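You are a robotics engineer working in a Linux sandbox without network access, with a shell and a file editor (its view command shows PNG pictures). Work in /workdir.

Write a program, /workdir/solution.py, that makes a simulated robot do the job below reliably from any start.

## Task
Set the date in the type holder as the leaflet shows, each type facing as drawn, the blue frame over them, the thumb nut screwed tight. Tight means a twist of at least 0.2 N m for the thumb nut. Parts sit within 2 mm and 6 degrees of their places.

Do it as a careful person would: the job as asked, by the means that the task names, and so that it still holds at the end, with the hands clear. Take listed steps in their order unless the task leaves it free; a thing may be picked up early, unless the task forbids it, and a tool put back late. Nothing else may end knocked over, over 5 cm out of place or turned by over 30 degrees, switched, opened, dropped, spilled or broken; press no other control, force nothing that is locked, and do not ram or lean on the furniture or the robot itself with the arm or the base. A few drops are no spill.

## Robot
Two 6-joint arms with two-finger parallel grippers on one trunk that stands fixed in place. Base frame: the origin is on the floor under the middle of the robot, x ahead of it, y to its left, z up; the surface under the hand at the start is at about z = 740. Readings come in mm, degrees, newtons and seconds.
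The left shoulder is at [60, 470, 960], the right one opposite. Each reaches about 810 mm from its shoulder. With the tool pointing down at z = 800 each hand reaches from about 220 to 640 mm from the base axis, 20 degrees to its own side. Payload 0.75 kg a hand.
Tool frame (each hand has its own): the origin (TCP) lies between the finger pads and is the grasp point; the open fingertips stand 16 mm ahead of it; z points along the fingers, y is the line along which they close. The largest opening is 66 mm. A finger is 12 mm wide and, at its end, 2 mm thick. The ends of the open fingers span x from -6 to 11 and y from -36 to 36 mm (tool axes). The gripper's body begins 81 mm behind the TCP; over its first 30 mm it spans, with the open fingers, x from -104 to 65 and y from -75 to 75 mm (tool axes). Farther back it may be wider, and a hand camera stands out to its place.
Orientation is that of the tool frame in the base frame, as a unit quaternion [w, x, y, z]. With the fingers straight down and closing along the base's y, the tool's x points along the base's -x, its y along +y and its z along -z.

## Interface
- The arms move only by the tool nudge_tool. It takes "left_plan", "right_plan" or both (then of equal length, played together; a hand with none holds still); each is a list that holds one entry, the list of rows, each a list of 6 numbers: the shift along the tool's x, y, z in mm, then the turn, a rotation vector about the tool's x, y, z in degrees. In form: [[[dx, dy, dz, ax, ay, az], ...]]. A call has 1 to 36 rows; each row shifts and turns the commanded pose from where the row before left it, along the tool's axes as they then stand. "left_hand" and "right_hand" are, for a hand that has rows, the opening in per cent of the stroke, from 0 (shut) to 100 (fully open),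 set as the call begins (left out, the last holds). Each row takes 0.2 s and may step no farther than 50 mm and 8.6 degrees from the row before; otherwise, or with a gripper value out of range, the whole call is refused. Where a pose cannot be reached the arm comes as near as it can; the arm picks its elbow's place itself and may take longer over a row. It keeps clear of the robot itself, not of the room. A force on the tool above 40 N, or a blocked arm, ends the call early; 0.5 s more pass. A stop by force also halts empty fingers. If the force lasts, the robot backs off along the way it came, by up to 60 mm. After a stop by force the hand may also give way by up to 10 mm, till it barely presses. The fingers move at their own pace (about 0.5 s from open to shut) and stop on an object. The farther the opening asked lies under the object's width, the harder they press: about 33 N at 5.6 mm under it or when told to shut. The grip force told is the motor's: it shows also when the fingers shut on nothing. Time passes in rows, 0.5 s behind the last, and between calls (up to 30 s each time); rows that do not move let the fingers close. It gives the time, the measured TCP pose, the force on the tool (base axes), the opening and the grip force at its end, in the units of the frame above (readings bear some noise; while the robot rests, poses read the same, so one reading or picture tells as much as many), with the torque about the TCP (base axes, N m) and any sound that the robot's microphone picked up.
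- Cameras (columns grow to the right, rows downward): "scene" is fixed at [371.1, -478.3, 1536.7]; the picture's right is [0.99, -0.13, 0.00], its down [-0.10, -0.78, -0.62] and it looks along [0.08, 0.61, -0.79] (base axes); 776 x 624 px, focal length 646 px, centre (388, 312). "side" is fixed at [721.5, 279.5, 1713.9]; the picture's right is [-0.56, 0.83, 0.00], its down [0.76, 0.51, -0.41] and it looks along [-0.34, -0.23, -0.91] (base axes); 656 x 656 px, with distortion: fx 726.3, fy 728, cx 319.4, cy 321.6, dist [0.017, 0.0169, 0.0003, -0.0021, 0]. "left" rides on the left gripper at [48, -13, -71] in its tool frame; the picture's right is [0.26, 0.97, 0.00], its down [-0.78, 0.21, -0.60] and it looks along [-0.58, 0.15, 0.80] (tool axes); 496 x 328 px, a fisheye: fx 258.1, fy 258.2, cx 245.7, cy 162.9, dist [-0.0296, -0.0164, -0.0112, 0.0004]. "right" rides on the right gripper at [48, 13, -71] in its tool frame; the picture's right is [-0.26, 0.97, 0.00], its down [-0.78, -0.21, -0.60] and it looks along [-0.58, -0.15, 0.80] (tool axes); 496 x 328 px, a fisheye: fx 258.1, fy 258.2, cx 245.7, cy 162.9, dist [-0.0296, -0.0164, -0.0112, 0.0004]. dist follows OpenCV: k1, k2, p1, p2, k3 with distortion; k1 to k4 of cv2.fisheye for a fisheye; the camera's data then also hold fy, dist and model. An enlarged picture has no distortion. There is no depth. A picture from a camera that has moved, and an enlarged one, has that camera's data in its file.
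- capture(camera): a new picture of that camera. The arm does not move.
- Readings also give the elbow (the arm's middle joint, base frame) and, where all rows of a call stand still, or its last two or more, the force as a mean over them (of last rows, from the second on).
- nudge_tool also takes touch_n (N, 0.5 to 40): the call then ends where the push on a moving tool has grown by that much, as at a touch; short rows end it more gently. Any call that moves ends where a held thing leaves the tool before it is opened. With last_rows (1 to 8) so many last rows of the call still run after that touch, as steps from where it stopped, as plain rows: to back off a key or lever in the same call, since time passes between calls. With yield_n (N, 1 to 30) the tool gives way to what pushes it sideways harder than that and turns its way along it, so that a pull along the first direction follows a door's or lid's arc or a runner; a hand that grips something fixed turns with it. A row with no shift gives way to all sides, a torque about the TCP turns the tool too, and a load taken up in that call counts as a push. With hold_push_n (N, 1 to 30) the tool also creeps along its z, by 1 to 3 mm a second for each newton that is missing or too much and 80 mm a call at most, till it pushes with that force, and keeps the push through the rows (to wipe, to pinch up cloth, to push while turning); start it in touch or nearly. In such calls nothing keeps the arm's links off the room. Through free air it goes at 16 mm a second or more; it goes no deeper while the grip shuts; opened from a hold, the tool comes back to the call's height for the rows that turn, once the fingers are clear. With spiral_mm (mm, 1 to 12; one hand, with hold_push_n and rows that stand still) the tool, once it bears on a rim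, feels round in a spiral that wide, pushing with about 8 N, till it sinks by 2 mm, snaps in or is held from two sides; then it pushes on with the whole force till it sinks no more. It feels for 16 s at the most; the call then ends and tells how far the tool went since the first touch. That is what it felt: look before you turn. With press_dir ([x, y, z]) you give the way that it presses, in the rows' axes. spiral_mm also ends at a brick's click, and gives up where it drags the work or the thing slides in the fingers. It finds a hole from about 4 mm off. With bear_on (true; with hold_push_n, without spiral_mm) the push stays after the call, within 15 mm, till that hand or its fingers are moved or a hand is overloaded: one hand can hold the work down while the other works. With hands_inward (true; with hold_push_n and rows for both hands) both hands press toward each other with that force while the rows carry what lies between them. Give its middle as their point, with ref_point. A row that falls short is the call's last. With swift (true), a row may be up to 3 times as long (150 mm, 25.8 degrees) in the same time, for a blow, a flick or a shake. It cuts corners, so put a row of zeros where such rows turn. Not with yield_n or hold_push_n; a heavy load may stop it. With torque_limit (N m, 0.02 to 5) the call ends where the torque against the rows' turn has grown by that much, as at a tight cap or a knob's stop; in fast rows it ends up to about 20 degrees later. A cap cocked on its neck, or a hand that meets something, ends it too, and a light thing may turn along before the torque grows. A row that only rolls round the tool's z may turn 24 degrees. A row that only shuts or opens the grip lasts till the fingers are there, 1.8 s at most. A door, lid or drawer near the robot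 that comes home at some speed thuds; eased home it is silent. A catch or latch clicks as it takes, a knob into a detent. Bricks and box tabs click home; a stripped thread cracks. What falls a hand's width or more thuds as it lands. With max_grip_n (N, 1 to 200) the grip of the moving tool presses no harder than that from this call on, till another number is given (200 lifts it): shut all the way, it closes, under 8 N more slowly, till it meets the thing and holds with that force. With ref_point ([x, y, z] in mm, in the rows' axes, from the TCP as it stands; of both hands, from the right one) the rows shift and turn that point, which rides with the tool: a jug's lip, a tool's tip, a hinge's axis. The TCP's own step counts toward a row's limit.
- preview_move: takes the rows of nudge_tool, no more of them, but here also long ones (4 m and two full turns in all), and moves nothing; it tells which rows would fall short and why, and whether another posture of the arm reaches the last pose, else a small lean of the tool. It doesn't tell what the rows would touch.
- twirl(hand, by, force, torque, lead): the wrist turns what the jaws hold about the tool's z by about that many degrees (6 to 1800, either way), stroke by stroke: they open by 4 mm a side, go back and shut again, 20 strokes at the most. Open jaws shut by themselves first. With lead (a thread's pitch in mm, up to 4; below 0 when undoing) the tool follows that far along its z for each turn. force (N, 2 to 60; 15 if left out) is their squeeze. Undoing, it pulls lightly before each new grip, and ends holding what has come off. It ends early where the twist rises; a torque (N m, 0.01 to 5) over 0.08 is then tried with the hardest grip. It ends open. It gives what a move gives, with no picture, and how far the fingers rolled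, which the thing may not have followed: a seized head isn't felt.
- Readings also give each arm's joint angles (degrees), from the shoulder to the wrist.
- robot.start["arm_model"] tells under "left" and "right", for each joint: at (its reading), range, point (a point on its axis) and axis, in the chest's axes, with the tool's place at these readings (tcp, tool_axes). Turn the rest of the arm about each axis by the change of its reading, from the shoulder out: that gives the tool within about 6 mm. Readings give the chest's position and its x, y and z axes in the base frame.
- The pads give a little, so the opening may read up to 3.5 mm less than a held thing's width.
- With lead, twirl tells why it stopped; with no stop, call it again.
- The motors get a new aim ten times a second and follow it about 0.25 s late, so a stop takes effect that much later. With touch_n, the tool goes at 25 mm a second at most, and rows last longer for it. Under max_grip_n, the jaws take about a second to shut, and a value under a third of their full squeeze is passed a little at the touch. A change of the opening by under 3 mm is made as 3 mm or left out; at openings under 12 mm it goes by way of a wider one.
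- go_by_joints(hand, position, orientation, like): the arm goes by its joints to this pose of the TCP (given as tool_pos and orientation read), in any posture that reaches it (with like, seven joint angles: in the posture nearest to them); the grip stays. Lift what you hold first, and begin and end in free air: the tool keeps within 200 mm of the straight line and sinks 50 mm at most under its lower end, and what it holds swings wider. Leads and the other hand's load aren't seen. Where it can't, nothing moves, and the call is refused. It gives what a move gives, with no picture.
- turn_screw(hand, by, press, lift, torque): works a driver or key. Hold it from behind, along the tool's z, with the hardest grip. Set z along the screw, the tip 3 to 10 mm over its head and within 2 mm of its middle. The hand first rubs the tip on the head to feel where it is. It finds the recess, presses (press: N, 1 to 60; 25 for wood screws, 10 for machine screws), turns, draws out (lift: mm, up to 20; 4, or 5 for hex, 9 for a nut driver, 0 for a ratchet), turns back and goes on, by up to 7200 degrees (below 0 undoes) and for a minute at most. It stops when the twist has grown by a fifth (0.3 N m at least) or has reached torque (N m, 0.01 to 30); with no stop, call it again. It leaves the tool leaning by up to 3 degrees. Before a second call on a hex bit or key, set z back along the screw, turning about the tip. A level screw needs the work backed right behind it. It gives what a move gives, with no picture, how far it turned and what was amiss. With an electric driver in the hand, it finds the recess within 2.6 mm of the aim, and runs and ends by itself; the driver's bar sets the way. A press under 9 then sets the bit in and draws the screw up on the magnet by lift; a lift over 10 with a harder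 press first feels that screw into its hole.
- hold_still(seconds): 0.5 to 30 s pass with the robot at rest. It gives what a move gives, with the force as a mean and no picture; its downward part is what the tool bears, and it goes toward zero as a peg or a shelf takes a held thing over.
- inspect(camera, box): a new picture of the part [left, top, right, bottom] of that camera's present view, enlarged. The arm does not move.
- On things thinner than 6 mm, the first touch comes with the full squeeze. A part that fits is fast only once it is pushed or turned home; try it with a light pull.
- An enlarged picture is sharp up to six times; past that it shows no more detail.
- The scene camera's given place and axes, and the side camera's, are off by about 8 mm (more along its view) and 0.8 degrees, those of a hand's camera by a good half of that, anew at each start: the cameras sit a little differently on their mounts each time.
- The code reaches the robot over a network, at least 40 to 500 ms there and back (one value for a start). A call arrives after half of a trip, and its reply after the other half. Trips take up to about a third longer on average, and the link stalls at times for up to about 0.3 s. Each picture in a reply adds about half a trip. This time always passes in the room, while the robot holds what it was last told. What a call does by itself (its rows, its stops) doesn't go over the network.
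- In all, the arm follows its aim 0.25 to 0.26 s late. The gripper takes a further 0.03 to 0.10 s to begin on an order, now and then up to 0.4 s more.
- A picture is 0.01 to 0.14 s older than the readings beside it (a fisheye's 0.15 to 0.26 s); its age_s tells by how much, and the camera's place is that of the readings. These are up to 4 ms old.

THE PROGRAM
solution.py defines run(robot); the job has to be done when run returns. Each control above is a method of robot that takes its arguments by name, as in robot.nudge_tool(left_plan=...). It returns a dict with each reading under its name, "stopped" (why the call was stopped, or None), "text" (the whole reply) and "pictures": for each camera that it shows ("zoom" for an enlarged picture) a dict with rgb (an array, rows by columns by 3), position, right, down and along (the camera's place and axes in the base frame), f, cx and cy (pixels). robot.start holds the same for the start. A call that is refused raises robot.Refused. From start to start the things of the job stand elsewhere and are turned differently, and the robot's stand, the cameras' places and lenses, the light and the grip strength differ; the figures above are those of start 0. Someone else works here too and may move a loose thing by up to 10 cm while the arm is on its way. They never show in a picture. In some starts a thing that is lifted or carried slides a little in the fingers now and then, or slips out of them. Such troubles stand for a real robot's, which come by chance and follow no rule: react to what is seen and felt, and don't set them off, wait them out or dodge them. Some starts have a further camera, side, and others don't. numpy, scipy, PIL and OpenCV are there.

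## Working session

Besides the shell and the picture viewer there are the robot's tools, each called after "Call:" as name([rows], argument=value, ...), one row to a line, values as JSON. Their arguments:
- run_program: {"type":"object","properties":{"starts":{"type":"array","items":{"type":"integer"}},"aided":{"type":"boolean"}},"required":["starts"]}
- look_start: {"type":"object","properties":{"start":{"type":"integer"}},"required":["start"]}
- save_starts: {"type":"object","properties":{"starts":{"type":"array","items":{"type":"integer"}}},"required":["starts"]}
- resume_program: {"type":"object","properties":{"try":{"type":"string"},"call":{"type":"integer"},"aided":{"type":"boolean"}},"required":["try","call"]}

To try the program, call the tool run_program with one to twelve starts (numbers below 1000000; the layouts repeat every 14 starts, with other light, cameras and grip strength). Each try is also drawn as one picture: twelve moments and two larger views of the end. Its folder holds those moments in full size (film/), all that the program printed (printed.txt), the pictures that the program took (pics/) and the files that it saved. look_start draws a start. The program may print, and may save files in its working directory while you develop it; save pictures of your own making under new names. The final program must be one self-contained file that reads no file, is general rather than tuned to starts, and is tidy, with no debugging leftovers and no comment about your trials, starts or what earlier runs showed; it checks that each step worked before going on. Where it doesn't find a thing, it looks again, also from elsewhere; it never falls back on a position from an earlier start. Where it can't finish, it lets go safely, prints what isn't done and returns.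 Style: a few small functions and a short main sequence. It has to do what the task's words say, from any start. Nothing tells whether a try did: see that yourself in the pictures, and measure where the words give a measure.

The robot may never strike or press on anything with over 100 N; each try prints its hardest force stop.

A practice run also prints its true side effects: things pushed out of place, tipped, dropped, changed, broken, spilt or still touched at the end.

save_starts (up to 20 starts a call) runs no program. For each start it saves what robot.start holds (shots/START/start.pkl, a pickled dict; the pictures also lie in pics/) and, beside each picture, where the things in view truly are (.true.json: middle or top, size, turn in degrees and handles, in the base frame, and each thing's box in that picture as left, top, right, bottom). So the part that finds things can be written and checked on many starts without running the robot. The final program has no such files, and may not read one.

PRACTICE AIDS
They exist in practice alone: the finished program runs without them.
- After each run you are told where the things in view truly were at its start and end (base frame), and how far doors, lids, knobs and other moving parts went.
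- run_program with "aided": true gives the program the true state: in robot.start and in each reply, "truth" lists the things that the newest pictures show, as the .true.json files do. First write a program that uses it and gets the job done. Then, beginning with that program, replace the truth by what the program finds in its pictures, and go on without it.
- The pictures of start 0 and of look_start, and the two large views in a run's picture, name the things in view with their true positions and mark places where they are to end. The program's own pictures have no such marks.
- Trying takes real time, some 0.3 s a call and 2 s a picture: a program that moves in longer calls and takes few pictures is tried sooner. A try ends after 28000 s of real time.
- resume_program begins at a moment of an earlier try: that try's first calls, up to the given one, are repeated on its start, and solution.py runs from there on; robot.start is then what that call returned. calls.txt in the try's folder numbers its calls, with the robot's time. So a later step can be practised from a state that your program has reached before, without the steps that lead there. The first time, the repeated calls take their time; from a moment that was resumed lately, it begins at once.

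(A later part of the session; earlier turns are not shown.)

```bash
cd /workdir/dev; cat p5_plan.py p6_work.py p7_main.py
```

```text
# ---------------------------------------------------------------- grasps and plans

class Grasp(NamedTuple):
    tool: np.ndarray  # the tool's pose in the thing's frame
    width: float
    opening: int
    price: float


class Plan(NamedTuple):
    side: str
    grasp: Grasp
    target: np.ndarray
    price: float


def grasps_at(point, yaws, tilts, depth, width, price=0, skew=0, cant=0):
    """Grasps whose fingertips reach a depth past a point, tilted about the line along which they close.

    For the sake of reach they may also be skewed about the upright or canted toward one finger.
    """
    return [Grasp(shift(*point) @ turn(z=yaw + skew) @ turn(y=180 + tilt) @ turn(x=cant) @ shift(-1, 0, depth - TIP),
                  width, round(width + 15 + abs(skew) / 3.5), price) for yaw in yaws for tilt in tilts]


def type_grasps():
    grasps = grasps_at((0, 0, 22), (0, 180), UPRIGHT, 5.3, 19.3) + grasps_at((0, 0, 22), (0, 180), LEANING, 2, 19.3)
    grasps += grasps_at((0, 0, 16), (90, 270), UPRIGHT + LEANING, 3, 15.4, 2)
    for skew, (yaw, width) in itertools.product((13, -13, 27, -27), ((0, 19.3), (90, 15.1))):
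        grasps += grasps_at((0, 0, 23.5), (yaw, yaw + 180), (40, -40, 50, -50), 6, width, 30 + abs(skew), skew)
    return grasps


def frame_grasps():
    """The fingertips come down to the frame's underside."""
    grasps = []
    for x, tilt, cant in itertools.product((0, 15, -15, 30, -30), (*UPRIGHT, 30, -30), (0, 2.5, -2.5)):
        height = 5 * np.sin(np.radians(abs(tilt))) + 21 * np.sin(np.radians(abs(cant)))
        grasps += grasps_at((x, 0, height), (0, 180), [tilt], 0, 41.4, abs(x) + abs(tilt) / 2 + 6 * abs(cant), cant=cant)
    return grasps


UPRIGHT, LEANING = [0, 10, -10, 20, -20], [s * tilt for s in (1, -1) for tilt in range(30, 141, 10)]
GRASPS = {
    TYPE: type_grasps(),
    FRAME: frame_grasps(),
    NUT: grasps_at((0, 0, 6), range(0, 360, 30), UPRIGHT + LEANING, 2.5, 27),
    HOLDER: [g for x in (0, 30, -30, 60, -60, 90, -90) for g in grasps_at((x, 0, 12), (0, 180), range(-50, 51, 10), 3, 47.6, abs(x) / 3)],
}
CARRY, STAND_OFF = 62.0, 55.0  # how high things are carried; from how far the hand first looks at them


def lean(tools):
    return np.degrees(np.arccos(np.clip(-tools[..., 2, 2], -1, 1)))


def strain(side, tools):
    """A price for holding the tool at each pose and just above it; infinite where the arm can't."""
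    spare = np.minimum(leeway(side, tools), leeway(side, shift(z=CARRY) @ tools) + 6)
    return np.where((spare > 8) & (lean(tools) < 56), 1.5 * np.maximum(24 - spare, 0) + 0.3 * lean(tools), np.inf)


def crowding(tool, gap, things):
    """A price for how near the open hand comes to things on its way in and out; infinite where it would touch."""
    hand, poses = hand_shape(round(gap)), np.array([tool @ shift(z=-back) for back in (0, 25, STAND_OFF)])
    room = clearance(hand, poses, things).min()
    berth = clearance(hand, poses, [thing for thing in things if thing.shape is LEAFLET], 0).min()
    return 4 * max(9 - room, 0) + 30 - berth if room > 2 else np.inf


def cheapest(plans):
    return sorted((plan for plan in plans if plan.price < np.inf), key=lambda plan: plan.price)


def takes(thing, others):
    """The ways to take a thing, cheapest first."""
    plans, grasps = [], GRASPS.get(thing.shape, GRASPS[HOLDER])
    tools = thing.pose @ np.array([grasp.tool for grasp in grasps])
    for side in SHOULDER:
        plans += [Plan(side, grasp, None, price + grasp.price + crowding(tool, grasp.opening, others))
                  for grasp, tool, price in zip(grasps, tools, strain(side, tools)) if price < np.inf]
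    return cheapest(plans)


def fittings(shape, seat, others):
    """The ways to fit a part at its seat, cheapest first."""
    plans = []
    for side, grasp, twin in itertools.product(SHOULDER, GRASPS[shape], shape.twins):
        tool = seat @ twin @ grasp.tool
        if lean(tool) < (1 if shape is NUT else 21) and grasp.width > 18 and strain(side, tool) < np.inf:
            price = strain(side, tool) + 0.7 * lean(tool) + crowding(tool, grasp.width + 8, others)
            if shape is NUT:  # the camera should look along the holder, and the wrist have some way to roll
                price += 30 * abs(tool[:3, 0] @ seat[:3, 1]) + max(joints(side, tool)[5], 0) / 10
            plans.append(Plan(side, grasp, seat @ twin, price))
    if shape is NUT and rolling_room(seat[None], others)[0] < 12:
        return []
    return cheapest(plans)


def rolling_room(seats, others):
    """How far the hand stays from the leaflet as it rolls right round over each seat."""
    tools = seats[:, None] @ np.array(attitudes(range(0, 360, 20))) @ GRASPS[NUT][0].tool
    leaflets = [thing for thing in others if thing.shape is LEAFLET]
    return clearance(hand_shape(40), tools.reshape(-1, 4, 4), leaflets, 0).reshape(len(seats), -1).min(1)


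def direct_plan(ways_in, ways_out):
    """The cheapest way to take a part and fit it with the same grasp, if there is one."""
    plans = [b._replace(price=a.price + b.price) for a in ways_in for b in ways_out if a.side == b.side and a.grasp is b.grasp]
    return min(plans, key=lambda plan: plan.price, default=None)


def staging_plan(thing, ways_in, ways_out, others, spots):
    """The cheapest way to set a part down upright on one of the free spots, best where it can be fitted from."""
    if not (ways_in and len(spots)):
        return None
    turns = np.array(attitudes(range(0, 360, 20)))
    poses = (np.array([shift(x, y, TABLE) for x, y, _ in spots])[:, None] @ turns).reshape(-1, 4, 4)
    places = np.repeat(spots[:, 2] + 0.03 * norm(spots[:, :2] - thing.middle[:2]), len(turns))
    # A spot from which the part can only be moved on once more is the last resort.
    onward = list({(way.side, id(way.grasp)): way for way in ways_out[::-1]}.values())[-12:]
    onward += [Plan(side, GRASPS[thing.shape][0], None, 150) for side in SHOULDER]
    nexts = np.array([strain(way.side, poses @ way.grasp.tool) + way.price + way.grasp.price for way in onward])
    useful = (nexts.min(0) < np.inf) & (np.abs(carry(poses, thing.shape.corners)[..., 1]).max(1) < REACH_Y)
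    poses, places, nexts, ways_in = poses[useful], places[useful], nexts[:, useful], ways_in[:40]
    prices = np.array([way.price + strain(way.side, poses @ way.grasp.tool) for way in ways_in]) + places + nexts.min(0)
    best = Plan(None, None, None, np.inf)
    for i, k in zip(*np.unravel_index(np.argsort(prices, axis=None)[:400], prices.shape)):
        if prices[i, k] >= best.price - 3:
            break
        way, then = ways_in[i], onward[nexts[:, k].argmin()]
        price = prices[i, k] + sum(crowding(poses[k] @ w.grasp.tool, w.grasp.opening + 10, others) for w in (way, then))
        if price < best.price and clearance(thing.shape, poses[k:k + 1], others, 0)[0] > 12:
            best = way._replace(target=poses[k], price=price)
    return best if best.side else None


def between(A, B, steps):
    """Poses from A to B, both included, with the origin on a straight line."""
    twist = as_vector(B @ inv(A))[3:]
    return np.array([placed(turn(*twist * k) @ A, A[:3, 3] + (B - A)[:3, 3] * k) for k in np.linspace(0, 1, steps + 1)])


def drag_plan(holder, steps, sides, others):
    """The cheapest way to drag the holder to where these sides can do the next step, best also the later ones."""
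    moves = np.array(list(itertools.product(range(-195, 61, 15), range(-165, 166, 15), range(-60, 61, 12))))
    poses = np.array([placed(turn(z=a) @ holder.pose, holder.pose[:3, 3] + (x, y, 0)) for x, y, a in moves])
    prices = 0.12 * norm(moves[:, :2]) + 0.2 * np.abs(moves[:, 2])
    for k, step in enumerate(steps):
        tools = [poses @ step.seat @ turn(z=a) @ GRASPS[step.shape][0].tool for a in (0, 180)]
        price = np.min([strain(side, tool) for side in (SHOULDER if k else sides) for tool in tools], axis=0)
        prices += np.minimum(price, 40) if k else 2 * price
    prices[(np.abs(carry(poses, HOLDER.corners)[..., 1]).max(1) > REACH_Y) | (norm(moves) < 25)] = np.inf
    ways, plans = takes(holder, others)[:12], []
    berth = min(12, clearance(HOLDER, holder.pose[None], others, 0)[0] - 1)
    for k in np.argsort(prices)[:1500]:
        if prices[k] == np.inf or len(plans) > 40:
            break
        if clearance(HOLDER, poses[k:k + 1], others, 0)[0] > 14 and rolling_room(poses[k:k + 1] @ STEPS[-1].seat, others)[0] > 25:
            path = between(holder.pose, poses[k], 12)
            if clearance(HOLDER, path, others, 0).min() > berth:
                plans += cheapest(way._replace(target=poses[k], price=way.price + prices[k] + strain(way.side, path @ way.grasp.tool).max()
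                                               + max(crowding(pose @ way.grasp.tool, STROKE, others) for pose in path[4::4])) for way in ways)
    return min(plans, key=lambda plan: plan.price, default=None)


# ---------------------------------------------------------------- handling the parts

def sight(arm, thing, others, span, point, radius):
    """Finds a resting thing and the load in the hand camera's picture, and corrects the arm by it."""
    picture = arm.look(point, radius)
    blockers = [arm.fingers] + ([find_load(arm, picture)] if arm.load else []) + others
    pose, found = locate(picture, thing.shape, thing.pose, span, blockers)
    note("sight", thing.shape, found, arm, picture, pose, blockers)
    if found < 0.6 or apart(pose, thing.pose)[1] > 20:
        raise Failed("a part is not where it was")
    if thing.glyph:
        glyph, upright = read_glyph(picture, pose, blockers)
        if glyph and (glyph != thing.glyph or apart(upright, pose)[1] > 90):
            raise Failed("a type is not the one expected")
    if thing.shape.radius < 50:
        thing.pose = about(thing.middle, turn(z=as_vector(pose @ inv(thing.pose))[5])) @ thing.pose
    picture.pose = thing.pose @ inv(pose) @ picture.pose
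    arm.register(pose, thing.pose)
    return picture


def find_load(arm, picture):
    """Measures how the load lies in the fingers; returns it with its pose in the room."""
    shape, expected = arm.load.shape, arm.pose @ arm.load.pose
    pose, found = fit_edges([picture], shape, expected, [arm.fingers], 6)
    if found < 0.8:
        poses = [arm.pose @ shift(z=8) @ turn(y=a) @ shift(z=d - 8) @ arm.load.pose for a in range(-24, 25, 6) for d in (-4, 0, 4)]
        starts, shrink = slide_onto_edges(picture, shape, poses, 8, [arm.fingers], 4)
        fits = [fit_edges([picture], shape, start, [arm.fingers], 3 * shrink + 2) for start in starts]
        pose, found = max([(pose, found)] + fits, key=lambda fit: fit[1])
    note("load", shape, found, arm, picture, pose, [arm.fingers])
    if found < 0.55:
        raise Failed("the part is not in the fingers as it should be")
    arm.load.pose = inv(arm.pose) @ pose
    return Thing(shape, pose)


def take(arm, thing, plan, others):
    """Brings the open fingers round a thing, looking at it on the way, and shuts them."""
    def tool(back):
        return thing.pose @ plan.grasp.tool @ shift(z=-back)
    point, radius = carry(tool(0), [(0, 0, 10)])[0], min(thing.shape.radius, 70)
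    arm.grip(plan.grasp.opening + 8)
    arm.travel(shift(z=15) @ tool(STAND_OFF), others + [thing])
    sight(arm, thing, others, 36, point, radius + 40)
    arm.glide(tool(26))
    sight(arm, thing, others, 7, point, radius + 10)
    arm.grip(plan.grasp.opening)
    arm.settle(tool(22), 1.5)
    arm.glide(tool(3), 5)
    sight(arm, thing, others, 4, point, radius + 8)
    arm.settle(tool(0), 0.8, tries=5)
    arm.grip(0)
    note("grip", arm.gap, plan.grasp.width, as_vector(inv(tool(0)) @ arm.pose))
    if not plan.grasp.width - 2.5 < arm.gap < plan.grasp.opening - 12:
        raise Failed("the fingers did not close on the part as planned")
    held, planned = inv(arm.pose) @ thing.pose, inv(plan.grasp.tool)
    return Thing(thing.shape, placed(planned, held[:3, 3] * [1, 0, 1] + planned[:3, 3] * [0, 1, 0]), thing.glyph)


def fetch(arm, thing, plan, others):
    arm.load, arm.origin = take(arm, thing, plan, others), thing.pose
    lift(arm)


def lift(arm):
    """Raises the load to the height at which it is carried."""
    lowest = carry(arm.pose @ arm.load.pose, arm.load.shape.corners)[:, 2].min()
    arm.glide(shift(z=max(TABLE + CARRY - lowest, 5)) @ arm.pose)


def lower(arm, pose):
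    """Lowers the load slowly toward a pose; returns where its origin came to rest."""
    path = between(arm.pose, pose @ inv(arm.load.pose), int(apart(arm.pose @ arm.load.pose, pose)[0] / 2.5) + 1)
    arm.follow([arm.joints_for(tool) for tool in path[1:]], learn=False)
    return (arm.pose @ arm.load.pose)[:3, 3]


def let_go(arm, extra):
    """Opens the fingers a little and draws them back."""
    arm.relax()
    arm.grip(arm.gap + extra)
    arm.load = None
    arm.glide(arm.pose @ shift(z=-30), 6)


def set_down(arm, pose, others):
    """Carries the load to a pose on the table and leaves it there."""
    arm.travel(shift(z=CARRY) @ pose @ inv(arm.load.pose), others)
    with contextlib.suppress(Failed):
        find_load(arm, arm.look(carry(arm.pose, [(0, 0, 14)])[0], min(arm.load.shape.radius, 70) + 8))
    arm.settle(shift(z=18) @ pose @ inv(arm.load.pose), 2.0, tries=3)
    for depth in (7, 14, 21, 28):
        above = lower(arm, shift(z=-depth) @ pose)[2] - pose[2, 3]
        note("set down", depth, above)
        if above > 4.5 - depth:
            break
    let_go(arm, 15)


def hover(arm, holder, seat, height, within, span=4):
    """Steers the load, by sight, to a height above its seat in the holder."""
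    goal = shift(z=height) @ seat
    for _ in range(4):
        before = arm.pose @ arm.load.pose
        sight(arm, holder, [], span, seat[:3, 3] + UP * (10 + height / 2), (75 if arm.load.shape is FRAME else 46) + span)
        miss = as_vector(inv(goal) @ arm.pose @ arm.load.pose)
        arm.settle(goal @ inv(arm.load.pose), within, arm.load.pose[:3, 3], 5)
        note("hover", height, miss, as_vector(inv(goal) @ arm.pose @ arm.load.pose))
        if span < 10 and norm(miss[:3]) < 4 * within + 1 and norm(miss[3:]) < 2 * within + 1:
            return
        span = 4
    raise Failed("the hand did not come to rest over the holder")


def press_home(arm, seat):
    """Lowers the load into its seat step by step, shifting it aside where it catches. Tells whether it got there."""
    miss, aside = (arm.pose @ arm.load.pose)[:3, 3] - seat[:3, 3], np.zeros(2)
    for _ in range(9):
        before, miss = miss, lower(arm, shift(*aside, max(miss[2] - 7.5, -5)) @ seat) - seat[:3, 3]
        caught = miss[2] > before[2] - 2.5
        note("press", miss, aside, as_vector(inv(seat) @ arm.pose @ arm.load.pose)[3:])
        if miss[2] < (1 if not caught else 2.2 if arm.load.shape is NUT else 4):
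            return True
        if caught:
            aside = np.clip(0.6 * aside - miss[:2], -2.5, 2.5)
    return False


def fit(arm, holder, seat, others):
    """Carries the load to the holder, lowers it into its seat, lets go and looks whether it sits there."""
    part = Thing(arm.load.shape, seat)
    entry = {TYPE: 14, FRAME: 21, NUT: 8}[part.shape]
    arm.travel(shift(z=entry + 34) @ seat @ inv(arm.load.pose), others)
    hover(arm, holder, seat, entry + 22, 1.3, 30)
    for _ in range(3):
        hover(arm, holder, seat, entry, 0.7)
        if press_home(arm, seat):
            break
        arm.glide(shift(z=entry + 3) @ seat @ inv(arm.load.pose), 4)
    else:
        raise Failed("the part did not go into its seat")
    if part.shape is NUT:
        arm.screw(8, 0.2)
    let_go(arm, 9)
    picture = sight(arm, holder, [part], 6, part.middle, 85 if part.shape is FRAME else 50)
    pose, found = locate(picture, part.shape, seat, 3, [arm.fingers, holder])
    note("sight", part.shape, found, arm, picture, pose, [arm.fingers, holder])
    note("seated", as_vector(inv(seat) @ pose))
    if found < 0.5 or not sits(Thing(part.shape, pose), seat):
        raise Failed("the part does not sit in its seat")


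def sits(part, seat):
    turned = min(apart(part.pose @ twin, seat)[1] for twin in part.shape.twins)
    return norm(part.middle - carry(seat, [part.shape.middle])[0]) < 2.5 and turned < {TYPE: 6, FRAME: 2, NUT: 20}[part.shape]


def drag(arm, holder, plan, others):
    """Slides the holder over the table to another place."""
    take(arm, holder, plan, others)
    distance, angle = apart(holder.pose, plan.target)
    path = between(holder.pose, plan.target, int(max(distance / 5, angle / 2)) + 1) @ inv(holder.pose) @ arm.pose
    arm.follow([arm.joints_for(tool) for tool in path[1:]], learn=False)
    let_go(arm, 18)


def grip_nut(arm, nut):
    """Winds the open hand back and grips the nut on the stud, centred and square to its lobes."""
    arm.follow(list(np.linspace(arm.q, [*arm.q[:5], -145], 5)[1:]), learn=False)
    picture = arm.look(nut.middle, 28)
    pose, found = locate(picture, NUT, nut.pose, 6, [arm.fingers])
    note("sight", NUT, found, arm, picture, pose, [arm.fingers])
    if found < 0.5:
        raise Failed("the nut is not on the stud")
    nut.pose = shift(*pose[:3, 3]) @ turn(z=np.degrees(np.arctan2(pose[1, 0], pose[0, 0])))
    arm.settle(min((nut.pose @ twin @ GRASPS[NUT][0].tool for twin in NUT.twins), key=lambda tool: apart(tool, arm.pose)[1]), 0.7, tries=5)
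    arm.grip(0)
    if not 24 < arm.gap < 29:
        raise Failed("the fingers did not close on the nut")


def tighten(arm, holder, plan, others):
    """Runs the nut down stroke by stroke, then tightens it slowly with a fresh grip."""
    nut, tool, snug = Thing(NUT, plan.target), plan.target @ plan.grasp.tool, False
    arm.grip(41)
    arm.travel(shift(z=STAND_OFF + 15) @ tool, others)
    sight(arm, holder, [nut], 36, nut.middle, 85)
    arm.settle(shift(z=20) @ tool, 1.5)
    sight(arm, holder, [nut], 7, nut.middle, 60)
    for _ in range(16):
        grip_nut(arm, nut)
        height = nut.pose[2, 3] - holder.pose[2, 3] - NUT_SEAT
        stopped = arm.screw(2, TIGHT) if snug else arm.screw(8, 0.2)
        twist, held = abs(arm.reply[arm.side + "_ft_torque"][2]), arm.gap > 24
        note("stroke", height, snug, stopped, twist, arm.gap, arm.q[5], arm.reading[:3, 3], arm.reply[arm.side + "_contact_force"])
        arm.grip(41)
        if snug and stopped and held and height < 2.5:
            return
        snug = stopped or snug and height < 2.5
    raise Failed("the nut did not get tight")


# ---------------------------------------------------------------- the job

def candidates(table):
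    """The loose parts that the next step may use. A fallen type whose face can't be read is stood up first."""
    step = STEPS[table.done]
    parts = table.all(step.shape)
    return [part for part in parts if part.glyph == step.glyph] or [part for part in parts if not part.glyph and part.pose[2, 2] < 0.9]


def look_around(table, arms):
    """Looks with the hands' cameras till the holder and the next part are found."""
    for side, x, y in (("right", 420, -260), ("left", 420, 260), ("right", 400, -40), ("right", 300, -380), ("left", 300, 120), (None, 0, 0)):
        if table.holder and (candidates(table) or STEPS[table.done] is STEPS[-1]):
            return
        if side is None:
            raise Failed("a part was not found")
        arm = arms[side]
        arm.grip(STROKE)
        arm.travel(shift(x, y, TABLE + 200) @ turn(y=180), table.things)
        table.search(side, arm.look(), [arm.fingers])
        arm.park(table.things)


def next_move(table):
    """The next move, its thing and its plan: to fit the part, else to set it down better, else to drag the holder."""
    step, holder, sides = STEPS[table.done], table.holder, SHOULDER
    seat = holder.pose @ step.seat
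    if step is STEPS[-1] and (plans := fittings(NUT, seat, table.things)):
        return tighten, holder, plans[0]
    ways = [(part, takes(part, table.besides(part)), fittings(step.shape, seat, table.besides(part))) for part in candidates(table)]
    for part, ways_in, ways_out in ways:
        if part.glyph == step.glyph and (plan := direct_plan(ways_in, ways_out)):
            return fit, part, plan
    for part, ways_in, ways_out in ways:
        if ways_out and (plan := staging_plan(part, ways_in, ways_out, table.besides(part), table.free_spots())):
            return set_down, part, plan
        if ways_in and step.shape is FRAME:
            sides = {way.side for way in ways_in}
    if plan := drag_plan(holder, STEPS[table.done:-1] or STEPS[-1:], sides, table.besides(holder)):
        return drag, holder, plan
    raise Failed("there is no way to reach the part and its seat")


def advance(table, arms):
    """Looks at the table and makes one move toward the next step."""
    table.survey()
    look_around(table, arms)
    holder, step = table.holder, STEPS[table.done]
    for part in candidates(table):
        if part.glyph == step.glyph and sits(part, holder.pose @ step.seat):
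            return table.tick_off(part)
    move, thing, plan = next_move(table)
    note("MOVE", table.done, move.__name__, thing.shape, thing.glyph, thing.middle, plan.side, plan.price, lean(thing.pose @ plan.grasp.tool), plan.grasp.width, as_vector(plan.target))
    arm, others = arms[plan.side], table.besides(thing)
    table.things = others
    if move in (drag, tighten):
        move(arm, holder, plan, others if move is drag else others + [holder])
    else:
        fetch(arm, thing, plan, others)
        set_down(arm, plan.target, others) if move is set_down else fit(arm, holder, plan.target, others)
    if move in (fit, tighten):
        table.tick_off(thing)


def withdraw(arm, table):
    """Sets down what the hand still holds, frees the fingers and parks the arm."""
    if arm.load and arm.gap > 10:
        lift(arm)
        way = Plan(arm.side, Grasp(inv(arm.load.pose), arm.gap, arm.gap + 15, 0), None, 0)
        plan = staging_plan(Thing(arm.load.shape, arm.pose @ arm.load.pose), [way], [], table.things, table.free_spots())
        set_down(arm, plan.target if plan else arm.origin, table.things)
    arm.load = None
    if arm.reply[arm.side + "_grip_force"] > 5:
        let_go(arm, 14)
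    if arm.pose[2, 3] < TABLE + 95:
        arm.glide(shift(z=TABLE + 100 - arm.pose[2, 3]) @ arm.pose)
    if not arm.calibrated:
        arm.grip(STROKE)
        arm.calibrate()
    arm.park(table.things)


def run(robot):
    table, arms, failures = Table(robot), {side: Arm(robot, side) for side in SHOULDER}, 0
    for moves in range(60):
        try:
            for arm in arms.values():
                if not arm.parked:
                    withdraw(arm, table)
            if table.done == len(STEPS) or failures > 12 or moves > 50:
                break
            advance(table, arms)
        except (Failed, robot.Refused) as trouble:
            failures += 1
            note("FAILED", str(trouble))
            print(f"{STEPS[min(table.done, len(STEPS) - 1)].name}: {trouble}")
    left = [step.name for step in STEPS[table.done:]]
    print("Not done: " + ", ".join(left) if left else "The date is set, the frame is on and the nut is tight.")
```

```bash
cd /workdir/dev; cat wrap.py build.py fl.py mock.py; cat ../solution.py; cat ../mont.py; ls ../runs | tail -8; ls ../runs/024_start20 | head -30; ls ../runs/024_start20 | wc -l
```

```text
"""dev helpers: notes, overlays, truth."""
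import main,cv2,numpy as np,time,pickle
from main import *
np.set_printoptions(precision=1,suppress=True,linewidth=200)
NAMES={id(v):k for k,v in vars(main).items() if isinstance(v,Shape)}
N=[0];LOG=open('log.txt','w');ROBOT=[None]
def draw(P,sh,T,bl=(),im=None):
    im=P.rgb[...,::-1].copy() if im is None else im
    for u in outline(P,sh,T,bl)[1]: cv2.circle(im,tuple((u*16).astype(int)),14,(0,0,255),-1,cv2.LINE_AA,4)
    return im
def fmt(a):
    if isinstance(a,Shape): return NAMES.get(id(a),'shape')
    if isinstance(a,(float,np.floating)): return f'{a:.2f}'
    if isinstance(a,tuple): return '('+' '.join(map(fmt,a))+')'
    return str(a)
def note(*a):
    if a[0] in('sight','load'):
        tag,sh,found,arm,P,T,bl=a;N[0]+=1
        cv2.imwrite(f'o{N[0]:03d}_{tag}.jpg',draw(P,sh,T,bl))
        a=(tag,N[0],arm.side,sh,found,'gap',arm.gap,'in tool',as_vector(inv(arm.pose)@T)[:3],'off',arm.offset,as_vector(arm.twist)[3:])
    if a[0]=='examine':
        tag,sh,found,g,P,T,bl=a;N[0]+=1
        cv2.imwrite(f'o{N[0]:03d}_{tag}.jpg',draw(P,sh,T,bl) if T is not None else P.rgb[...,::-1])
        a=(tag,N[0],sh,found,g,None if T is None else as_vector(T))
    print(f'[{ROBOT[0].n}]' if ROBOT[0] else '',*map(fmt,a),file=LOG,flush=True)
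main.note=note
class Spy:
    def __init__(s,r): s.r=r;s.start=r.start;s.Refused=r.Refused;s.n=0;s.last=r.start;ROBOT[0]=s
    def __getattr__(s,k):
        def f(**kw):
            s.last=getattr(s.r,k)(**kw);s.n+=1
            if s.last.get('stopped') or k=='twirl': print('   ',k,' | '.join(l for l in s.last['text'].split('\n') if not l.startswith(('left_','right_','chest'))),{k:v for k,v in s.last.items() if not k.startswith(('left_','right_','chest','text','pict','truth','time'))},file=LOG,flush=True)
            return s.last
        return f
GL=dict(one='1',two='2',three='3',five='5',seven='7',kay='K')
def things_of(truth):
    out=[]
    for t in (truth['things'] if isinstance(truth,dict) else truth):
        n=t['name'];W=shift(*t['centre'][:2],t['foot_top_z'][0])@turn(z=t['yaw'])
        if n=='type holder': out.append(Thing(HOLDER,W@shift(32.5)))
        elif n.endswith(' type'): out.append(Thing(TYPE,W,GL[n.split()[1]]))
        elif n=='thumb nut': out.append(Thing(NUT,W))
        elif n=='blue clamp frame': out.append(Thing(FRAME,W))
        elif n=='frame rest': out.append(Thing(REST,W))
        elif n=='type board': out.append(Thing(BOARD,W))
    return out
def true_spots(things):
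    g=np.array([(x,y) for x in range(270,620,15) for y in range(-400,401,15)],float)
    P=np.c_[g,np.full(len(g),TABLE+3)]
    room=np.min([t.shape.distance(carry(inv(t.pose),P)) for t in things],axis=0)
    return np.c_[g,0.5*np.maximum(60-room,0)+0.2*np.maximum(330-g[:,0],0)][room>28]
_follow=Arm.follow
def follow(s,path,learn=True,**o):
    q0=s.q;d=s.drift.copy();_follow(s,path,learn,**o)
    with open('follow.txt','a') as f: print(ROBOT[0].n,int(s.side=='left'),int(learn),len(path),*np.r_[q0,path[-1],joints(s.side,s.aim),s.q,d].round(3),file=f)
Arm.follow=follow

def resumed(robot,s):
    st=dict(robot.start);p=pickle.load(open(f'/workdir/shots/{s}/start.pkl','rb'));st['pictures']=p['pictures'];now=dict(st)
    robot.start=p;A={k:Arm(robot,k) for k in SHOULDER}
    for a in A.values(): a.reply=now
    return A
def park(a,things):
    a.twist=np.eye(4);a.offset=np.zeros(3)
    a.travel(tool_pose(a.side,np.array([80 if a.side=='right' else -80,-30,135,0,75,0.])),things)

def compare(found,true):
    """errors of found things against the truth"""
    out=[];left=list(found)
    for t in true:
        c=[f for f in left if f.shape is t.shape or (t.shape is HOLDER and f.shape.radius>130 and f.shape is not LEAFLET)]
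        f=min(c,key=lambda f:norm(f.middle-t.middle),default=None)
        name=t.glyph or fmt(t.shape)
        if f is None or norm(f.middle-t.middle)>50: out.append(name+':MISSING');continue
        left.remove(f);tw=list(t.shape.twins)+([turn(z=180)] if t.shape in(BOARD,REST) else [])
        ang=min(apart(f.pose@w,t.pose)[1] for w in tw)
        out.append(f"{name}{'' if f.glyph==t.glyph else '='+str(f.glyph)}:{norm((f.middle-t.middle)[:2]):.0f}/{(f.middle-t.middle)[2]:.0f}/{ang:.0f}")
    return ' '.join(out+[f'EXTRA {fmt(f.shape)}{f.glyph}{f.middle}' for f in left if f.shape is not LEAFLET])
import glob
open('/workdir/dev/main.py','w').write(''.join(open(f).read() for f in sorted(glob.glob('/workdir/dev/p[0-9]_*.py'))).rstrip()+'\n')
import sys,numpy as np
sys.path.insert(0,'/workdir/dev')
from main import tool_pose
np.set_printoptions(precision=1,suppress=True,linewidth=200)
D=np.loadtxt(sys.argv[1]+'/follow.txt');a,b=int(sys.argv[2]),int(sys.argv[3]);th=float(sys.argv[4]) if len(sys.argv)>4 else -1
for r in D:
    q0,want,aim,got,d=r[4:].reshape(5,6);s='left' if r[1] else 'right'
    if a<=r[0]<=b and np.abs(got-want).max()>th: print(int(r[0]),s[0],int(r[2]),int(r[3]),'want',tool_pose(s,want)[:3,3],'q5',round(want[5]),'miss',tool_pose(s,got)[:3,3]-tool_pose(s,want)[:3,3],'dq',got-want,'drift',d)
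from s0 import *
import wrap,sys
class Mock:
    """replays a run's first scene picture and its zooms"""
    def __init__(s,d):
        fs=sorted(glob.glob(d+'/pics/*.png'));s.wide=pic([f for f in fs if 'scene' in f and '000_' not in f][0]);s.z=[pic(f) for f in fs if 'zoom' in f]
        s.z=[z for z in s.z if norm(np.array(z['position'])-s.wide['position'])<1];s.miss=0
    def capture(s,camera): return dict(pictures={camera:s.wide})
    def inspect(s,camera,box):
        W=Picture(s.wide);c=(np.array(box[:2])+box[2:])/2;w=box[2]-box[0]
        def cost(z):
            Z=Picture(z);return norm(W.pixels(Z.eye+1000*Z.ray(Z.size/2))-c)/w+abs(np.log(Z.size[0]/Z.f*W.f/w))
        z=min(s.z,key=cost)
        if cost(z)>0.5:
            s.miss+=1;k=776/w;z=dict(s.wide);z['rgb']=cv2.resize(s.wide['rgb'][box[1]:box[3],box[0]:box[2]],None,fx=k,fy=k,interpolation=cv2.INTER_CUBIC)
            z.update(f=z['f']*k,cx=(z['cx']-box[0])*k,cy=(z['cy']-box[1])*k);z.pop('fy',None)
        return dict(pictures=dict(zoom=z))
if __name__=='__main__':
    for d in sys.argv[1:]:
        s=int(d.split('start')[-1]);os.makedirs(f'/tmp/m{s}',exist_ok=True);os.chdir(f'/tmp/m{s}');os.system('rm -f *.jpg');N[0]=0;wrap.LOG=open('log.txt','w')
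        M=Mock(d);T=Table(M);t0=time.time();T.survey();print(s,s%14,f'{time.time()-t0:.0f}s',M.miss,compare(T.things,known(s)),flush=True)
import sys;sys.path.insert(0,'/workdir/dev')
from wrap import *
def run(robot):
    main.run(Spy(robot))
import sys,cv2,numpy as np,glob
def mont(files,out,cols=2,scale=1.0,label=True):
    ims=[cv2.imread(f) if isinstance(f,str) else f for f in files]
    ims=[cv2.resize(i,None,fx=scale,fy=scale,interpolation=cv2.INTER_AREA if scale<1 else cv2.INTER_CUBIC) for i in ims]
    h=max(i.shape[0] for i in ims);w=max(i.shape[1] for i in ims)
    rows=(len(ims)+cols-1)//cols
    M=np.zeros((rows*h,cols*w,3),np.uint8)
    for k,i in enumerate(ims):
        r,c=divmod(k,cols);M[r*h:r*h+i.shape[0],c*w:c*w+i.shape[1]]=i
        if label and isinstance(files[k],str): cv2.putText(M,files[k].split('/')[-1][:-4],(c*w+3,r*h+14),0,0.45,(0,0,255),1)
    cv2.imwrite(out,M)
if __name__=='__main__':
    mont(sys.argv[4:],sys.argv[1],int(sys.argv[2]),float(sys.argv[3]))
022_start31
022_start32
022_start33
022_start37
022_start43
023_start29
024_start20
024_start29
calls.txt
film
film.png
follow.txt
log.txt
o001_examine.jpg
o002_examine.jpg
o003_examine.jpg
o004_examine.jpg
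o005_examine.jpg
o006_examine.jpg
o007_examine.jpg
o008_examine.jpg
o009_examine.jpg
o010_examine.jpg
o011_examine.jpg
o012_examine.jpg
o013_sight.jpg
o014_sight.jpg
o015_sight.jpg
o016_load.jpg
o017_examine.jpg
o018_sight.jpg
o019_sight.jpg
o020_sight.jpg
o021_load.jpg
o022_sight.jpg
o023_load.jpg
o024_sight.jpg
o025_load.jpg
354
```

```bash
cd /workdir/runs/024_start20; grep -v "examine\|hover\|set down" log.txt | sed -n '1,400p' | cut -c1-190 | awk '$1>330' | head -90
```

```text
[21] MOVE 0 set_down TYPE 2 [ 607.4 -154.6  754.5] right 27.06 20.00 19.30 [ 350.   20.  740.   -0.   -0. -100.]
[24] sight 13 right TYPE 0.98 gap 42.00 in tool [  1.9 -11.7  94.7] off [0. 0. 0.] [0. 0. 0.]
[26] sight 14 right TYPE 0.93 gap 42.00 in tool [ 5.1 -3.4 54. ] off [-9.2  6.2 -4.3] [-2.7  2.9 -0. ]
[30] sight 15 right TYPE 0.93 gap 33.90 in tool [ 7.9 -0.1 32.9] off [-10.9   8.3  -5.5] [-2.6  3.3  0. ]
[32] grip 19.20 19.30 [-2.   0.3 -0.4  0.1 -0.3  0.2]
[35] load 16 right TYPE 0.94 gap 19.20 in tool [ 9.3 -0.2 32.2] off [-9.9  9.3 -5.8] [-2.3  3.6  0. ]
[44] MOVE 0 fit TYPE 2 [350.9  15.6 754.5] left 5.20 0.00 19.30 [ 331.8  159.8  752.    -0.     0.  -177.4]
[47] sight 18 left TYPE 0.97 gap 42.00 in tool [  8.4 -13.7 103. ] off [0. 0. 0.] [0. 0. 0.]
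[49] sight 19 left TYPE 0.97 gap 42.00 in tool [ 4.4 -1.1 57.8] off [-7.   9.3  2.9] [-0.3  2.1  0. ]
[53] sight 20 left TYPE 0.89 gap 33.90 in tool [ 0.6  1.3 35.8] off [-8.7 10.5  3.4] [-0.5  1.  -0. ]
[59] grip 19.20 19.30 [-0.  -0.5  1.1  0.2  0.1  0.1]
[62] load 21 left TYPE 0.97 gap 19.20 in tool [ 1.9  0.3 31. ] off [-7.8  9.7  2.5] [-0.1  2.   0. ]
[62] sight 22 left shape 1.00 gap 19.20 in tool [-43.9   0.3  91.5] off [-7.8  9.7  2.5] [-0.1  2.   0. ]
[64] load 23 left TYPE 0.89 gap 19.20 in tool [ 1.8  0.4 31.2] off [-9.9 11.1  0.6] [-1.3  0.9  1.7]
[64] sight 24 left shape 0.95 gap 19.20 in tool [-42.5   1.2  81.3] off [-9.9 11.1  0.6] [-1.3  0.9  1.7]
[65] load 25 left TYPE 0.89 gap 19.20 in tool [ 1.8  0.4 31.2] off [-10.8  11.1   1.8] [-1.3  1.   1.8]
[65] sight 26 left shape 0.93 gap 19.20 in tool [-42.1   1.   80.5] off [-10.8  11.1   1.8] [-1.3  1.   1.8]
[71] load 27 left TYPE 0.99 gap 19.20 in tool [ 2.   0.3 30.3] off [-10.4  11.2   0.9] [-1.2  1.   1.7]
[71] sight 28 left shape 0.94 gap 19.20 in tool [-41.    2.6  57.9] off [-10.4  11.2   0.9] [-1.2  1.   1.7]
[73] press [ 0.1 -0.6  6.6] [0. 0.] [0.1 0.  0. ]
[74] press [-0.1 -0.  -0.2] [0. 0.] [-0.1  0.   0. ]
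[78] sight 29 left shape 0.95 gap 28.20 in tool [-43.6   2.4  70.2] off [-10.3  11.7   0.9] [-1.5  1.   1.7]
[78] sight 30 left TYPE 0.91 gap 28.20 in tool [ 1.2  1.6 58.1] off [-10.4  11.5   0.1] [-1.5  1.   1.8]
[78] seated [ 0.2  0.3  0.7 -0.2  0.   0.2]
[82] MOVE 1 fit TYPE 7 [ 327.7 -120.1  754.5] left 53.74 20.00 19.30 [ 350.3  160.6  752.    -0.     0.  -177.4]
[85] sight 32 left TYPE 0.92 gap 42.30 in tool [  0.5  10.4 106.8] off [0. 0. 0.] [0. 0. 0.]
[87] sight 33 left TYPE 0.93 gap 42.30 in tool [ 7.6  0.2 56.9] off [-4.9 12.6  2.8] [-0.1  2.5  0. ]
[91] sight 34 left TYPE 0.92 gap 34.20 in tool [ 8.5  0.9 34.6] off [-4.8 14.2  3.1] [-0.6  2.2 -0. ]
[97] grip 19.20 19.30 [-3.9 -0.2 -6.5  0.  -0.6  0.4]
[100] load 35 left TYPE 0.96 gap 19.20 in tool [11.7 -0.1 38.1] off [-5.7 14.4  2. ] [-1.6  1.9 -0. ]
[100] sight 36 left shape 0.97 gap 19.20 in tool [57.6 -4.4 86.6] off [-5.7 14.4  2. ] [-1.6  1.9 -0. ]
[103] load 37 left TYPE 0.94 gap 19.20 in tool [11.6  0.1 38.5] off [-6.8 10.4  1.9] [-1.5  1.4  1.4]
[103] sight 38 left shape 0.89 gap 19.20 in tool [52.4  0.1 75.7] off [-6.8 10.4  1.9] [-1.5  1.4  1.4]
[104] load 39 left TYPE 0.88 gap 19.20 in tool [11.7  0.1 38.4] off [-7.7 10.2  1.8] [-1.2  1.3  1.3]
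[104] sight 40 left shape 0.88 gap 19.20 in tool [51.7  0.  75.9] off [-7.7 10.2  1.8] [-1.2  1.3  1.3]
[107] load 41 left TYPE 0.91 gap 19.20 in tool [11.6  0.  38.7] off [-7.1 10.   1.8] [-1.   1.2  1.4]
[107] sight 42 left shape 0.95 gap 19.20 in tool [44.1 -0.4 56.1] off [-7.1 10.   1.8] [-1.   1.2  1.4]
[108] press [-0.2 -0.   7. ] [0. 0.] [-0.  -0.1 -0.4]
[109] press [-0.5 -0.  -0.4] [0. 0.] [-0.1 -0.1 -0.1]
[113] sight 43 left shape 0.94 gap 28.20 in tool [41.1 -1.3 68.8] off [-7.   9.8  2.1] [-1.2  1.   1.3]
[113] sight 44 left TYPE 0.90 gap 28.20 in tool [12.7 -1.4 65.6] off [-7.2 10.6  0.8] [-1.5  1.1  1.4]
[113] seated [-0.2 -0.2  0.3  0.7 -1.2  0.6]
[117] MOVE 2 fit TYPE 1 [429.3  43.6 754.5] left 14.85 0.00 19.30 [ 377.3  161.9  752.    -0.     0.  -177.4]
[120] sight 46 left TYPE 0.96 gap 42.00 in tool [-14.6   6.7 105.3] off [0. 0. 0.] [0. 0. 0.]
[122] sight 47 left TYPE 0.86 gap 42.00 in tool [-0.7 -0.4 59.4] off [-7.  13.6  2.6] [-1.7  3.1  0. ]
[126] sight 48 left TYPE 0.90 gap 34.20 in tool [-1.7 -0.  30.9] off [-9.1 14.2  3.3] [-1.3  1.3 -0. ]
[131] grip 19.20 19.30 [-0.7 -0.  -0.9 -0.1  0.   0.1]
[134] load 49 left TYPE 0.93 gap 19.20 in tool [ 1.9 -0.1 32.5] off [-8.3 13.2  1.8] [-1.2  1.8 -0. ]
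[134] sight 50 left shape 0.94 gap 19.20 in tool [ 0.3 -1.  94.9] off [-8.3 13.2  1.8] [-1.2  1.8 -0. ]
[137] load 51 left TYPE 0.89 gap 19.20 in tool [ 2.  -0.  32.2] off [-7.6 13.9  2. ] [-2.9  0.9  1.8]
[137] sight 52 left shape 0.93 gap 19.20 in tool [ 1.7  0.1 81.2] off [-7.6 13.9  2. ] [-2.9  0.9  1.8]
[139] load 53 left TYPE 0.88 gap 19.20 in tool [ 2.1  0.  32. ] off [-7.1 12.5  1.2] [-1.2  1.2  1.4]
[139] sight 54 left shape 0.93 gap 19.20 in tool [ 2.6  0.5 78.7] off [-7.1 12.5  1.2] [-1.2  1.2  1.4]
[144] load 55 left TYPE 0.94 gap 19.20 in tool [ 2.3 -0.1 31.5] off [-7.7 11.5  0.1] [-0.9  1.4  1.6]
[144] sight 56 left shape 0.93 gap 19.20 in tool [ 0.1  1.3 58.1] off [-7.7 11.5  0.1] [-0.9  1.4  1.6]
[150] press [-0.3 -0.5  8.5] [0. 0.] [ 0.1 -0.1  0.1]
[151] press [-0.1 -0.1  1.5] [0. 0.] [ 0.2 -0.  -0. ]
[152] press [ 0.2 -0.2  1. ] [0. 0.] [ 0.2 -0.  -0. ]
[156] sight 57 left shape 0.91 gap 28.20 in tool [ 1.8 -0.5 73.9] off [-7.3 12.1  0.7] [-1.1  1.2  1.7]
[156] sight 58 left TYPE 0.87 gap 28.20 in tool [ 1.7 -0.5 61.3] off [-7.1 12.5 -0.1] [-1.3  1.3  1.5]
[156] seated [ 1.2  0.1  0.6  0.  -3.1 -0.6]
[161] MOVE 3 set_down TYPE 2 [545.   29.6 754.5] left 40.51 30.00 19.30 [ 430.   40.  740.   -0.   -0. -160.]
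[164] sight 60 left TYPE 0.94 gap 42.00 in tool [  6.3   2.6 110.8] off [0. 0. 0.] [0. 0. 0.]
[166] sight 61 left TYPE 0.94 gap 42.00 in tool [ 9.5  0.4 59.1] off [-4.  13.3  4.1] [-0.7  2.   0. ]
[170] sight 62 left TYPE 0.95 gap 34.20 in tool [12.4 -0.7 36.4] off [-5.3 15.   3.6] [-0.8  1.6 -0. ]
[172] grip 19.20 19.30 [-0.7  0.5 -0.2 -0.1 -0.   0.2]
[175] load 63 left TYPE 0.91 gap 19.20 in tool [12.7 -0.1 32.9] off [-5.8 14.4  2.8] [-0.8  1.5 -0. ]
[184] MOVE 3 fit TYPE 2 [428.3  35.1 754.5] left 19.05 0.00 19.30 [ 395.8  162.7  752.    -0.     0.  -177.4]
[187] sight 65 left TYPE 0.95 gap 42.00 in tool [  6.4  11.6 107.4] off [0. 0. 0.] [0. 0. 0.]
[189] sight 66 left TYPE 0.84 gap 42.00 in tool [ 0.9 -0.7 61.3] off [-7.3 12.9  3.6] [-0.9  1.5  0. ]
[193] sight 67 left TYPE 0.91 gap 34.20 in tool [ 1.1 -1.4 41.2] off [-6.7 12.3  2.3] [-0.4  1.4  0. ]
[199] grip 19.20 19.30 [-0.   0.6  0.  -0.3  0.1  0.1]
[202] load 68 left TYPE 0.97 gap 19.20 in tool [ 1.3 -0.1 32.2] off [-6.4 12.2  1.5] [-0.6  1.4  0. ]
[202] sight 69 left shape 0.96 gap 19.20 in tool [-15.7   1.4  91.7] off [-6.4 12.2  1.5] [-0.6  1.4  0. ]
[206] load 70 left TYPE 0.85 gap 19.20 in tool [ 1.4 -0.3 31.7] off [-6.8 12.5  0.2] [-1.8  1.6  1.5]
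[206] sight 71 left shape 0.91 gap 19.20 in tool [-17.9   0.4  79.4] off [-6.8 12.5  0.2] [-1.8  1.6  1.5]
[207] load 72 left TYPE 0.88 gap 19.20 in tool [ 1.4 -0.2 31.8] off [-7.4 12.6  0.8] [-1.2  1.3  1.5]
[207] sight 73 left shape 0.89 gap 19.20 in tool [-17.8   0.5  79.6] off [-7.4 12.6  0.8] [-1.2  1.3  1.5]
[210] load 74 left TYPE 0.91 gap 19.20 in tool [ 1.5 -0.2 31.7] off [-7.2 12.5  0.8] [-1.1  1.5  1.5]
[210] sight 75 left shape 0.93 gap 19.20 in tool [-18.2   0.5  57.5] off [-7.2 12.5  0.8] [-1.1  1.5  1.5]
[211] press [-1.   0.3  4.8] [0. 0.] [-0.4 -0.1  0. ]
[212] press [-0.7  0.9  0.9] [0. 0.] [-0.3 -0.1 -0.1]
[216] sight 76 left shape 0.87 gap 28.20 in tool [-19.1   1.6  71.7] off [-7.9 12.5  1. ] [-0.5  1.6  1.4]
[216] sight 77 left TYPE 0.97 gap 28.20 in tool [ 1.   1.3 58.7] off [-7.  12.6  0.4] [-1.2  1.4  1.4]
[216] seated [-0.4 -0.1  1.1  0.5 -0.9  0. ]
[220] MOVE 4 fit TYPE K [288.8 -25.5 754.5] left 24.50 0.00 19.30 [ 420.7  163.9  752.    -0.     0.  -177.4]
[223] sight 79 left TYPE 0.93 gap 42.00 in tool [ -9.9  11.7 105.5] off [0. 0. 0.] [0. 0. 0.]
[225] sight 80 left TYPE 0.93 gap 42.00 in tool [ 1.8  0.2 58.4] off [-8.6 13.4  2.5] [-0.7  1.9  0. ]
[231] sight 81 left TYPE 0.94 gap 34.20 in tool [-1.6  1.5 32.2] off [-7.8 13.6  2.8] [-0.8  1.8 -0. ]
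[234] grip 19.20 19.30 [ 0.1  0.4 -1.6  0.2  0.6 -0.2]
```

```bash
cd /workdir/runs/024_start20; cat > /workdir/dev/lg.sh <<'EOF'
#!/bin/bash
# lg.sh run from to [exclude-regex]
awk -v a=$2 -v b=$3 '{ if (match($0,/^\[[0-9]+\]/)) n=substr($0,2,RLENGTH-2)+0; if (n>=a && n<=b) print }' /workdir/runs/$1/log.txt | grep -v "${4:-^$}" | cut -c1-${W:-170}
EOF
chmod +x /workdir/dev/lg.sh; /workdir/dev/lg.sh 024_start20 440 505 examine; sed -n '484,500p' calls.txt | cut -c1-200
```

```text
[442] load 136 left NUT 0.78 gap 26.70 in tool [ 1.4  0.1 17.9] off [-7.6 14.8 -0. ] [-1.1  1.9  0. ]
[446] set down 7 0.99
[453] MOVE 6 fit NUT None [451.7  59.3 746. ] left 18.62 0.00 27 [301.5 151.1 777.7   0.    0.  151.8]
[456] sight 138 left NUT 0.82 gap 49.80 in tool [ 1.7 16.4 90.1] off [0. 0. 0.] [0. 0. 0.]
[458] sight 139 left NUT 0.67 gap 49.80 in tool [ 0.2  2.2 46.1] off [-7.3 12.4  1.1] [-0.9  1.7  0. ]
[462] sight 140 left NUT 0.69 gap 41.70 in tool [ 1.1 -0.6 22.7] off [-7.8 13.8  1.6] [-1.2  1.3 -0. ]
[468] grip 25.80 27 [ 0.6 -1.4  1.5  0.2  0.1 -0.1]
[471] load 141 left NUT 0.86 gap 25.80 in tool [ 0.1  0.4 18.4] off [-7.2 12.9  1.1] [-0.9  1.7  0. ]
[471] sight 142 left shape 0.88 gap 25.80 in tool [-92.1   1.1 101.5] off [-7.2 12.9  1.1] [-0.9  1.7  0. ]
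[472] hover 30 [ 2.9  3.1 15.7 -0.9 -0.8  0.2] [ 0.8 -0.1  1.1 -0.2 -0.1 -0.3]
[473] load 143 left NUT 0.82 gap 25.80 in tool [ 0.7  0.  17.5] off [-10.9  11.4   2.5] [-1.3  1.7  1.1]
[473] sight 144 left shape 0.85 gap 25.80 in tool [-87.    1.   87.6] off [-10.9  11.4   2.5] [-1.3  1.7  1.1]
[474] hover 30 [ 1.2  0.1  0.5  1.1  2.2 -1.3] [-0.  -1.1  0.6  0.2  0.1  0.1]
[475] load 145 left NUT 0.75 gap 25.80 in tool [ 1.1 -0.1 17.6] off [-11.2  12.    1. ] [-1.9  0.6  1.5]
[475] sight 146 left shape 0.84 gap 25.80 in tool [-87.   -3.8  85.1] off [-11.2  12.    1. ] [-1.9  0.6  1.5]
[480] hover 8 [ 0.9 -1.  21.7  3.6 -5.  -0.1] [ 0.7  0.2  0.9  0.2 -0.2 -0. ]
[481] load 147 left NUT 0.78 gap 25.50 in tool [ 1.1 -0.3 17. ] off [-11.6  12.6   0.2] [-2.   0.5  1.2]
[481] sight 148 left shape 0.83 gap 25.50 in tool [-81.4  -3.   72.6] off [-11.6  12.6   0.2] [-2.   0.5  1.2]
[484] hover 8 [ 0.2 -0.8  1.1  3.3  4.6 -0.4] [-0.6  0.1 -0.3  0.2  0.2 -0.1]
[485] load 149 left NUT 0.78 gap 25.50 in tool [ 0.9 -0.3 17.2] off [-10.7  13.7  -0.1] [-3.4  0.5  1.3]
[485] sight 150 left shape 0.85 gap 25.50 in tool [-84.   -6.6  67.3] off [-10.7  13.7  -0.1] [-3.4  0.5  1.3]
[488] hover 8 [-0.6  0.6 -0.5 -0.6  0.4 -0.1] [ 0.3  0.1 -0.3 -0.1 -0.2 -0.1]
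[489] press [-0.3 -0.1  0.4] [0. 0.] [ 0.1 -0.   0.3]
[495] sight 151 left shape 0.73 gap 34.50 in tool [ 66.3 -52.8  83.2] off [-11.1  13.   -0.1] [-2.5  0.8  1.4]
[495] sight 152 left NUT 0.76 gap 34.50 in tool [-0.6  2.1 49.3] off [-7.8 11.4 -0.6] [-1.2  1.7  1.5]
[495] seated [ -1.3   1.   -6.2   3.8   5.8 -11. ]
[495] FAILED the part does not sit in its seat
484 776.9 s nudge_tool
485 777.0 s inspect
486 778.9 s nudge_tool
487 779.9 s nudge_tool
488 780.6 s nudge_tool
489 782.0 s nudge_tool
490 789.9 s nudge_tool
491 790.7 s go_by_joints
492 791.4 s nudge_tool
493 793.2 s nudge_tool
494 795.0 s nudge_tool
495 795.1 s inspect
496 797.1 s nudge_tool
497 804.5 s nudge_tool
498 804.6 s capture
499 804.8 s inspect
500 809.3 s inspect
```

```bash
cd /workdir/runs/024_start20; python3 ../../dev/fl.py . 484 497; cat printed.txt | head -20; python3 ../../mont.py ../../v/a.png 3 0.55 o147_load.jpg o149_load.jpg o150_sight.jpg o151_sight.jpg o152_sight.jpg o139_sight.jpg
```

```text
484 l 1 1 want [312.3 136.6 802.5] q5 -64 miss [ 0.4 -0.4  0.1] dq [ 0.  -0.   0.   0.  -0.2  0.1] drift [ 0.1 -0.2  0.2 -0.3 -0.   0.4]
486 l 1 1 want [312.7 137.1 803.1] q5 -64 miss [-0.9  0.9 -0.3] dq [-0.2  0.   0.   0.3  0.3 -0.2] drift [ 0.1 -0.2  0.2 -0.3 -0.   0.4]
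487 l 1 1 want [312.6 137.1 802.8] q5 -64 miss [1.1 0.6 0.1] dq [ 0.1  0.1 -0.2  0.1  0.2 -0.2] drift [ 0.  -0.2  0.3 -0.2 -0.   0.4]
488 l 1 1 want [312.7 137.1 802.8] q5 -64 miss [-0.3  0.  -0. ] dq [-0.  -0.   0.  -0.   0.   0.1] drift [ 0.  -0.2  0.3 -0.2 -0.   0.3]
489 l 0 4 want [312.7 137.1 795.3] q5 -64 miss [-0.3 -0.1  0.2] dq [-0.  -0.  -0.  -0.1  0.1 -0.3] drift [ 0.  -0.2  0.3 -0.2 -0.   0.3]
494 l 1 6 want [308.5 134.9 822.9] q5 160 miss [ 2.  -0.7 -1.6] dq [ 0.1  0.4 -0.3  0.3 -0.2 -0.1] drift [ 0.  -0.2  0.3 -0.2 -0.   0.3]
496 l 1 3 want [310.5 134.2 840.6] q5 160 miss [ 0.  -0.5 -0.9] dq [-0.1  0.   0.2  0.1 -0.4  0.1] drift [ 0.1 -0.   0.2 -0.2 -0.   0.3]
497 l 1 34 want [ 93.3 281.2 972.3] q5 0 miss [ 0.5 -0.9  2.4] dq [-0.2 -0.3 -0.3  0.3  0.1 -0.4] drift [ 0.1 -0.   0.2 -0.2 -0.1  0.3]
thumb nut: a part is not where it was
thumb nut: the hand did not come to rest over the holder
thumb nut: the left arm was stopped: stopped in row 3 (left hand): the force on the tool passed its limit at 48 N (the readings are from after the stop); the commanded pose is now the measured one
thumb nut: the part does not sit in its seat
thumb nut: a part was not found
thumb nut: a part was not found
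thumb nut: the left arm was stopped: stopped in row 6 (left hand): the force on the tool passed its limit at 40 N (the readings are from after the stop); the commanded pose is now the measured one
Not done: thumb nut, tightening the nut
```

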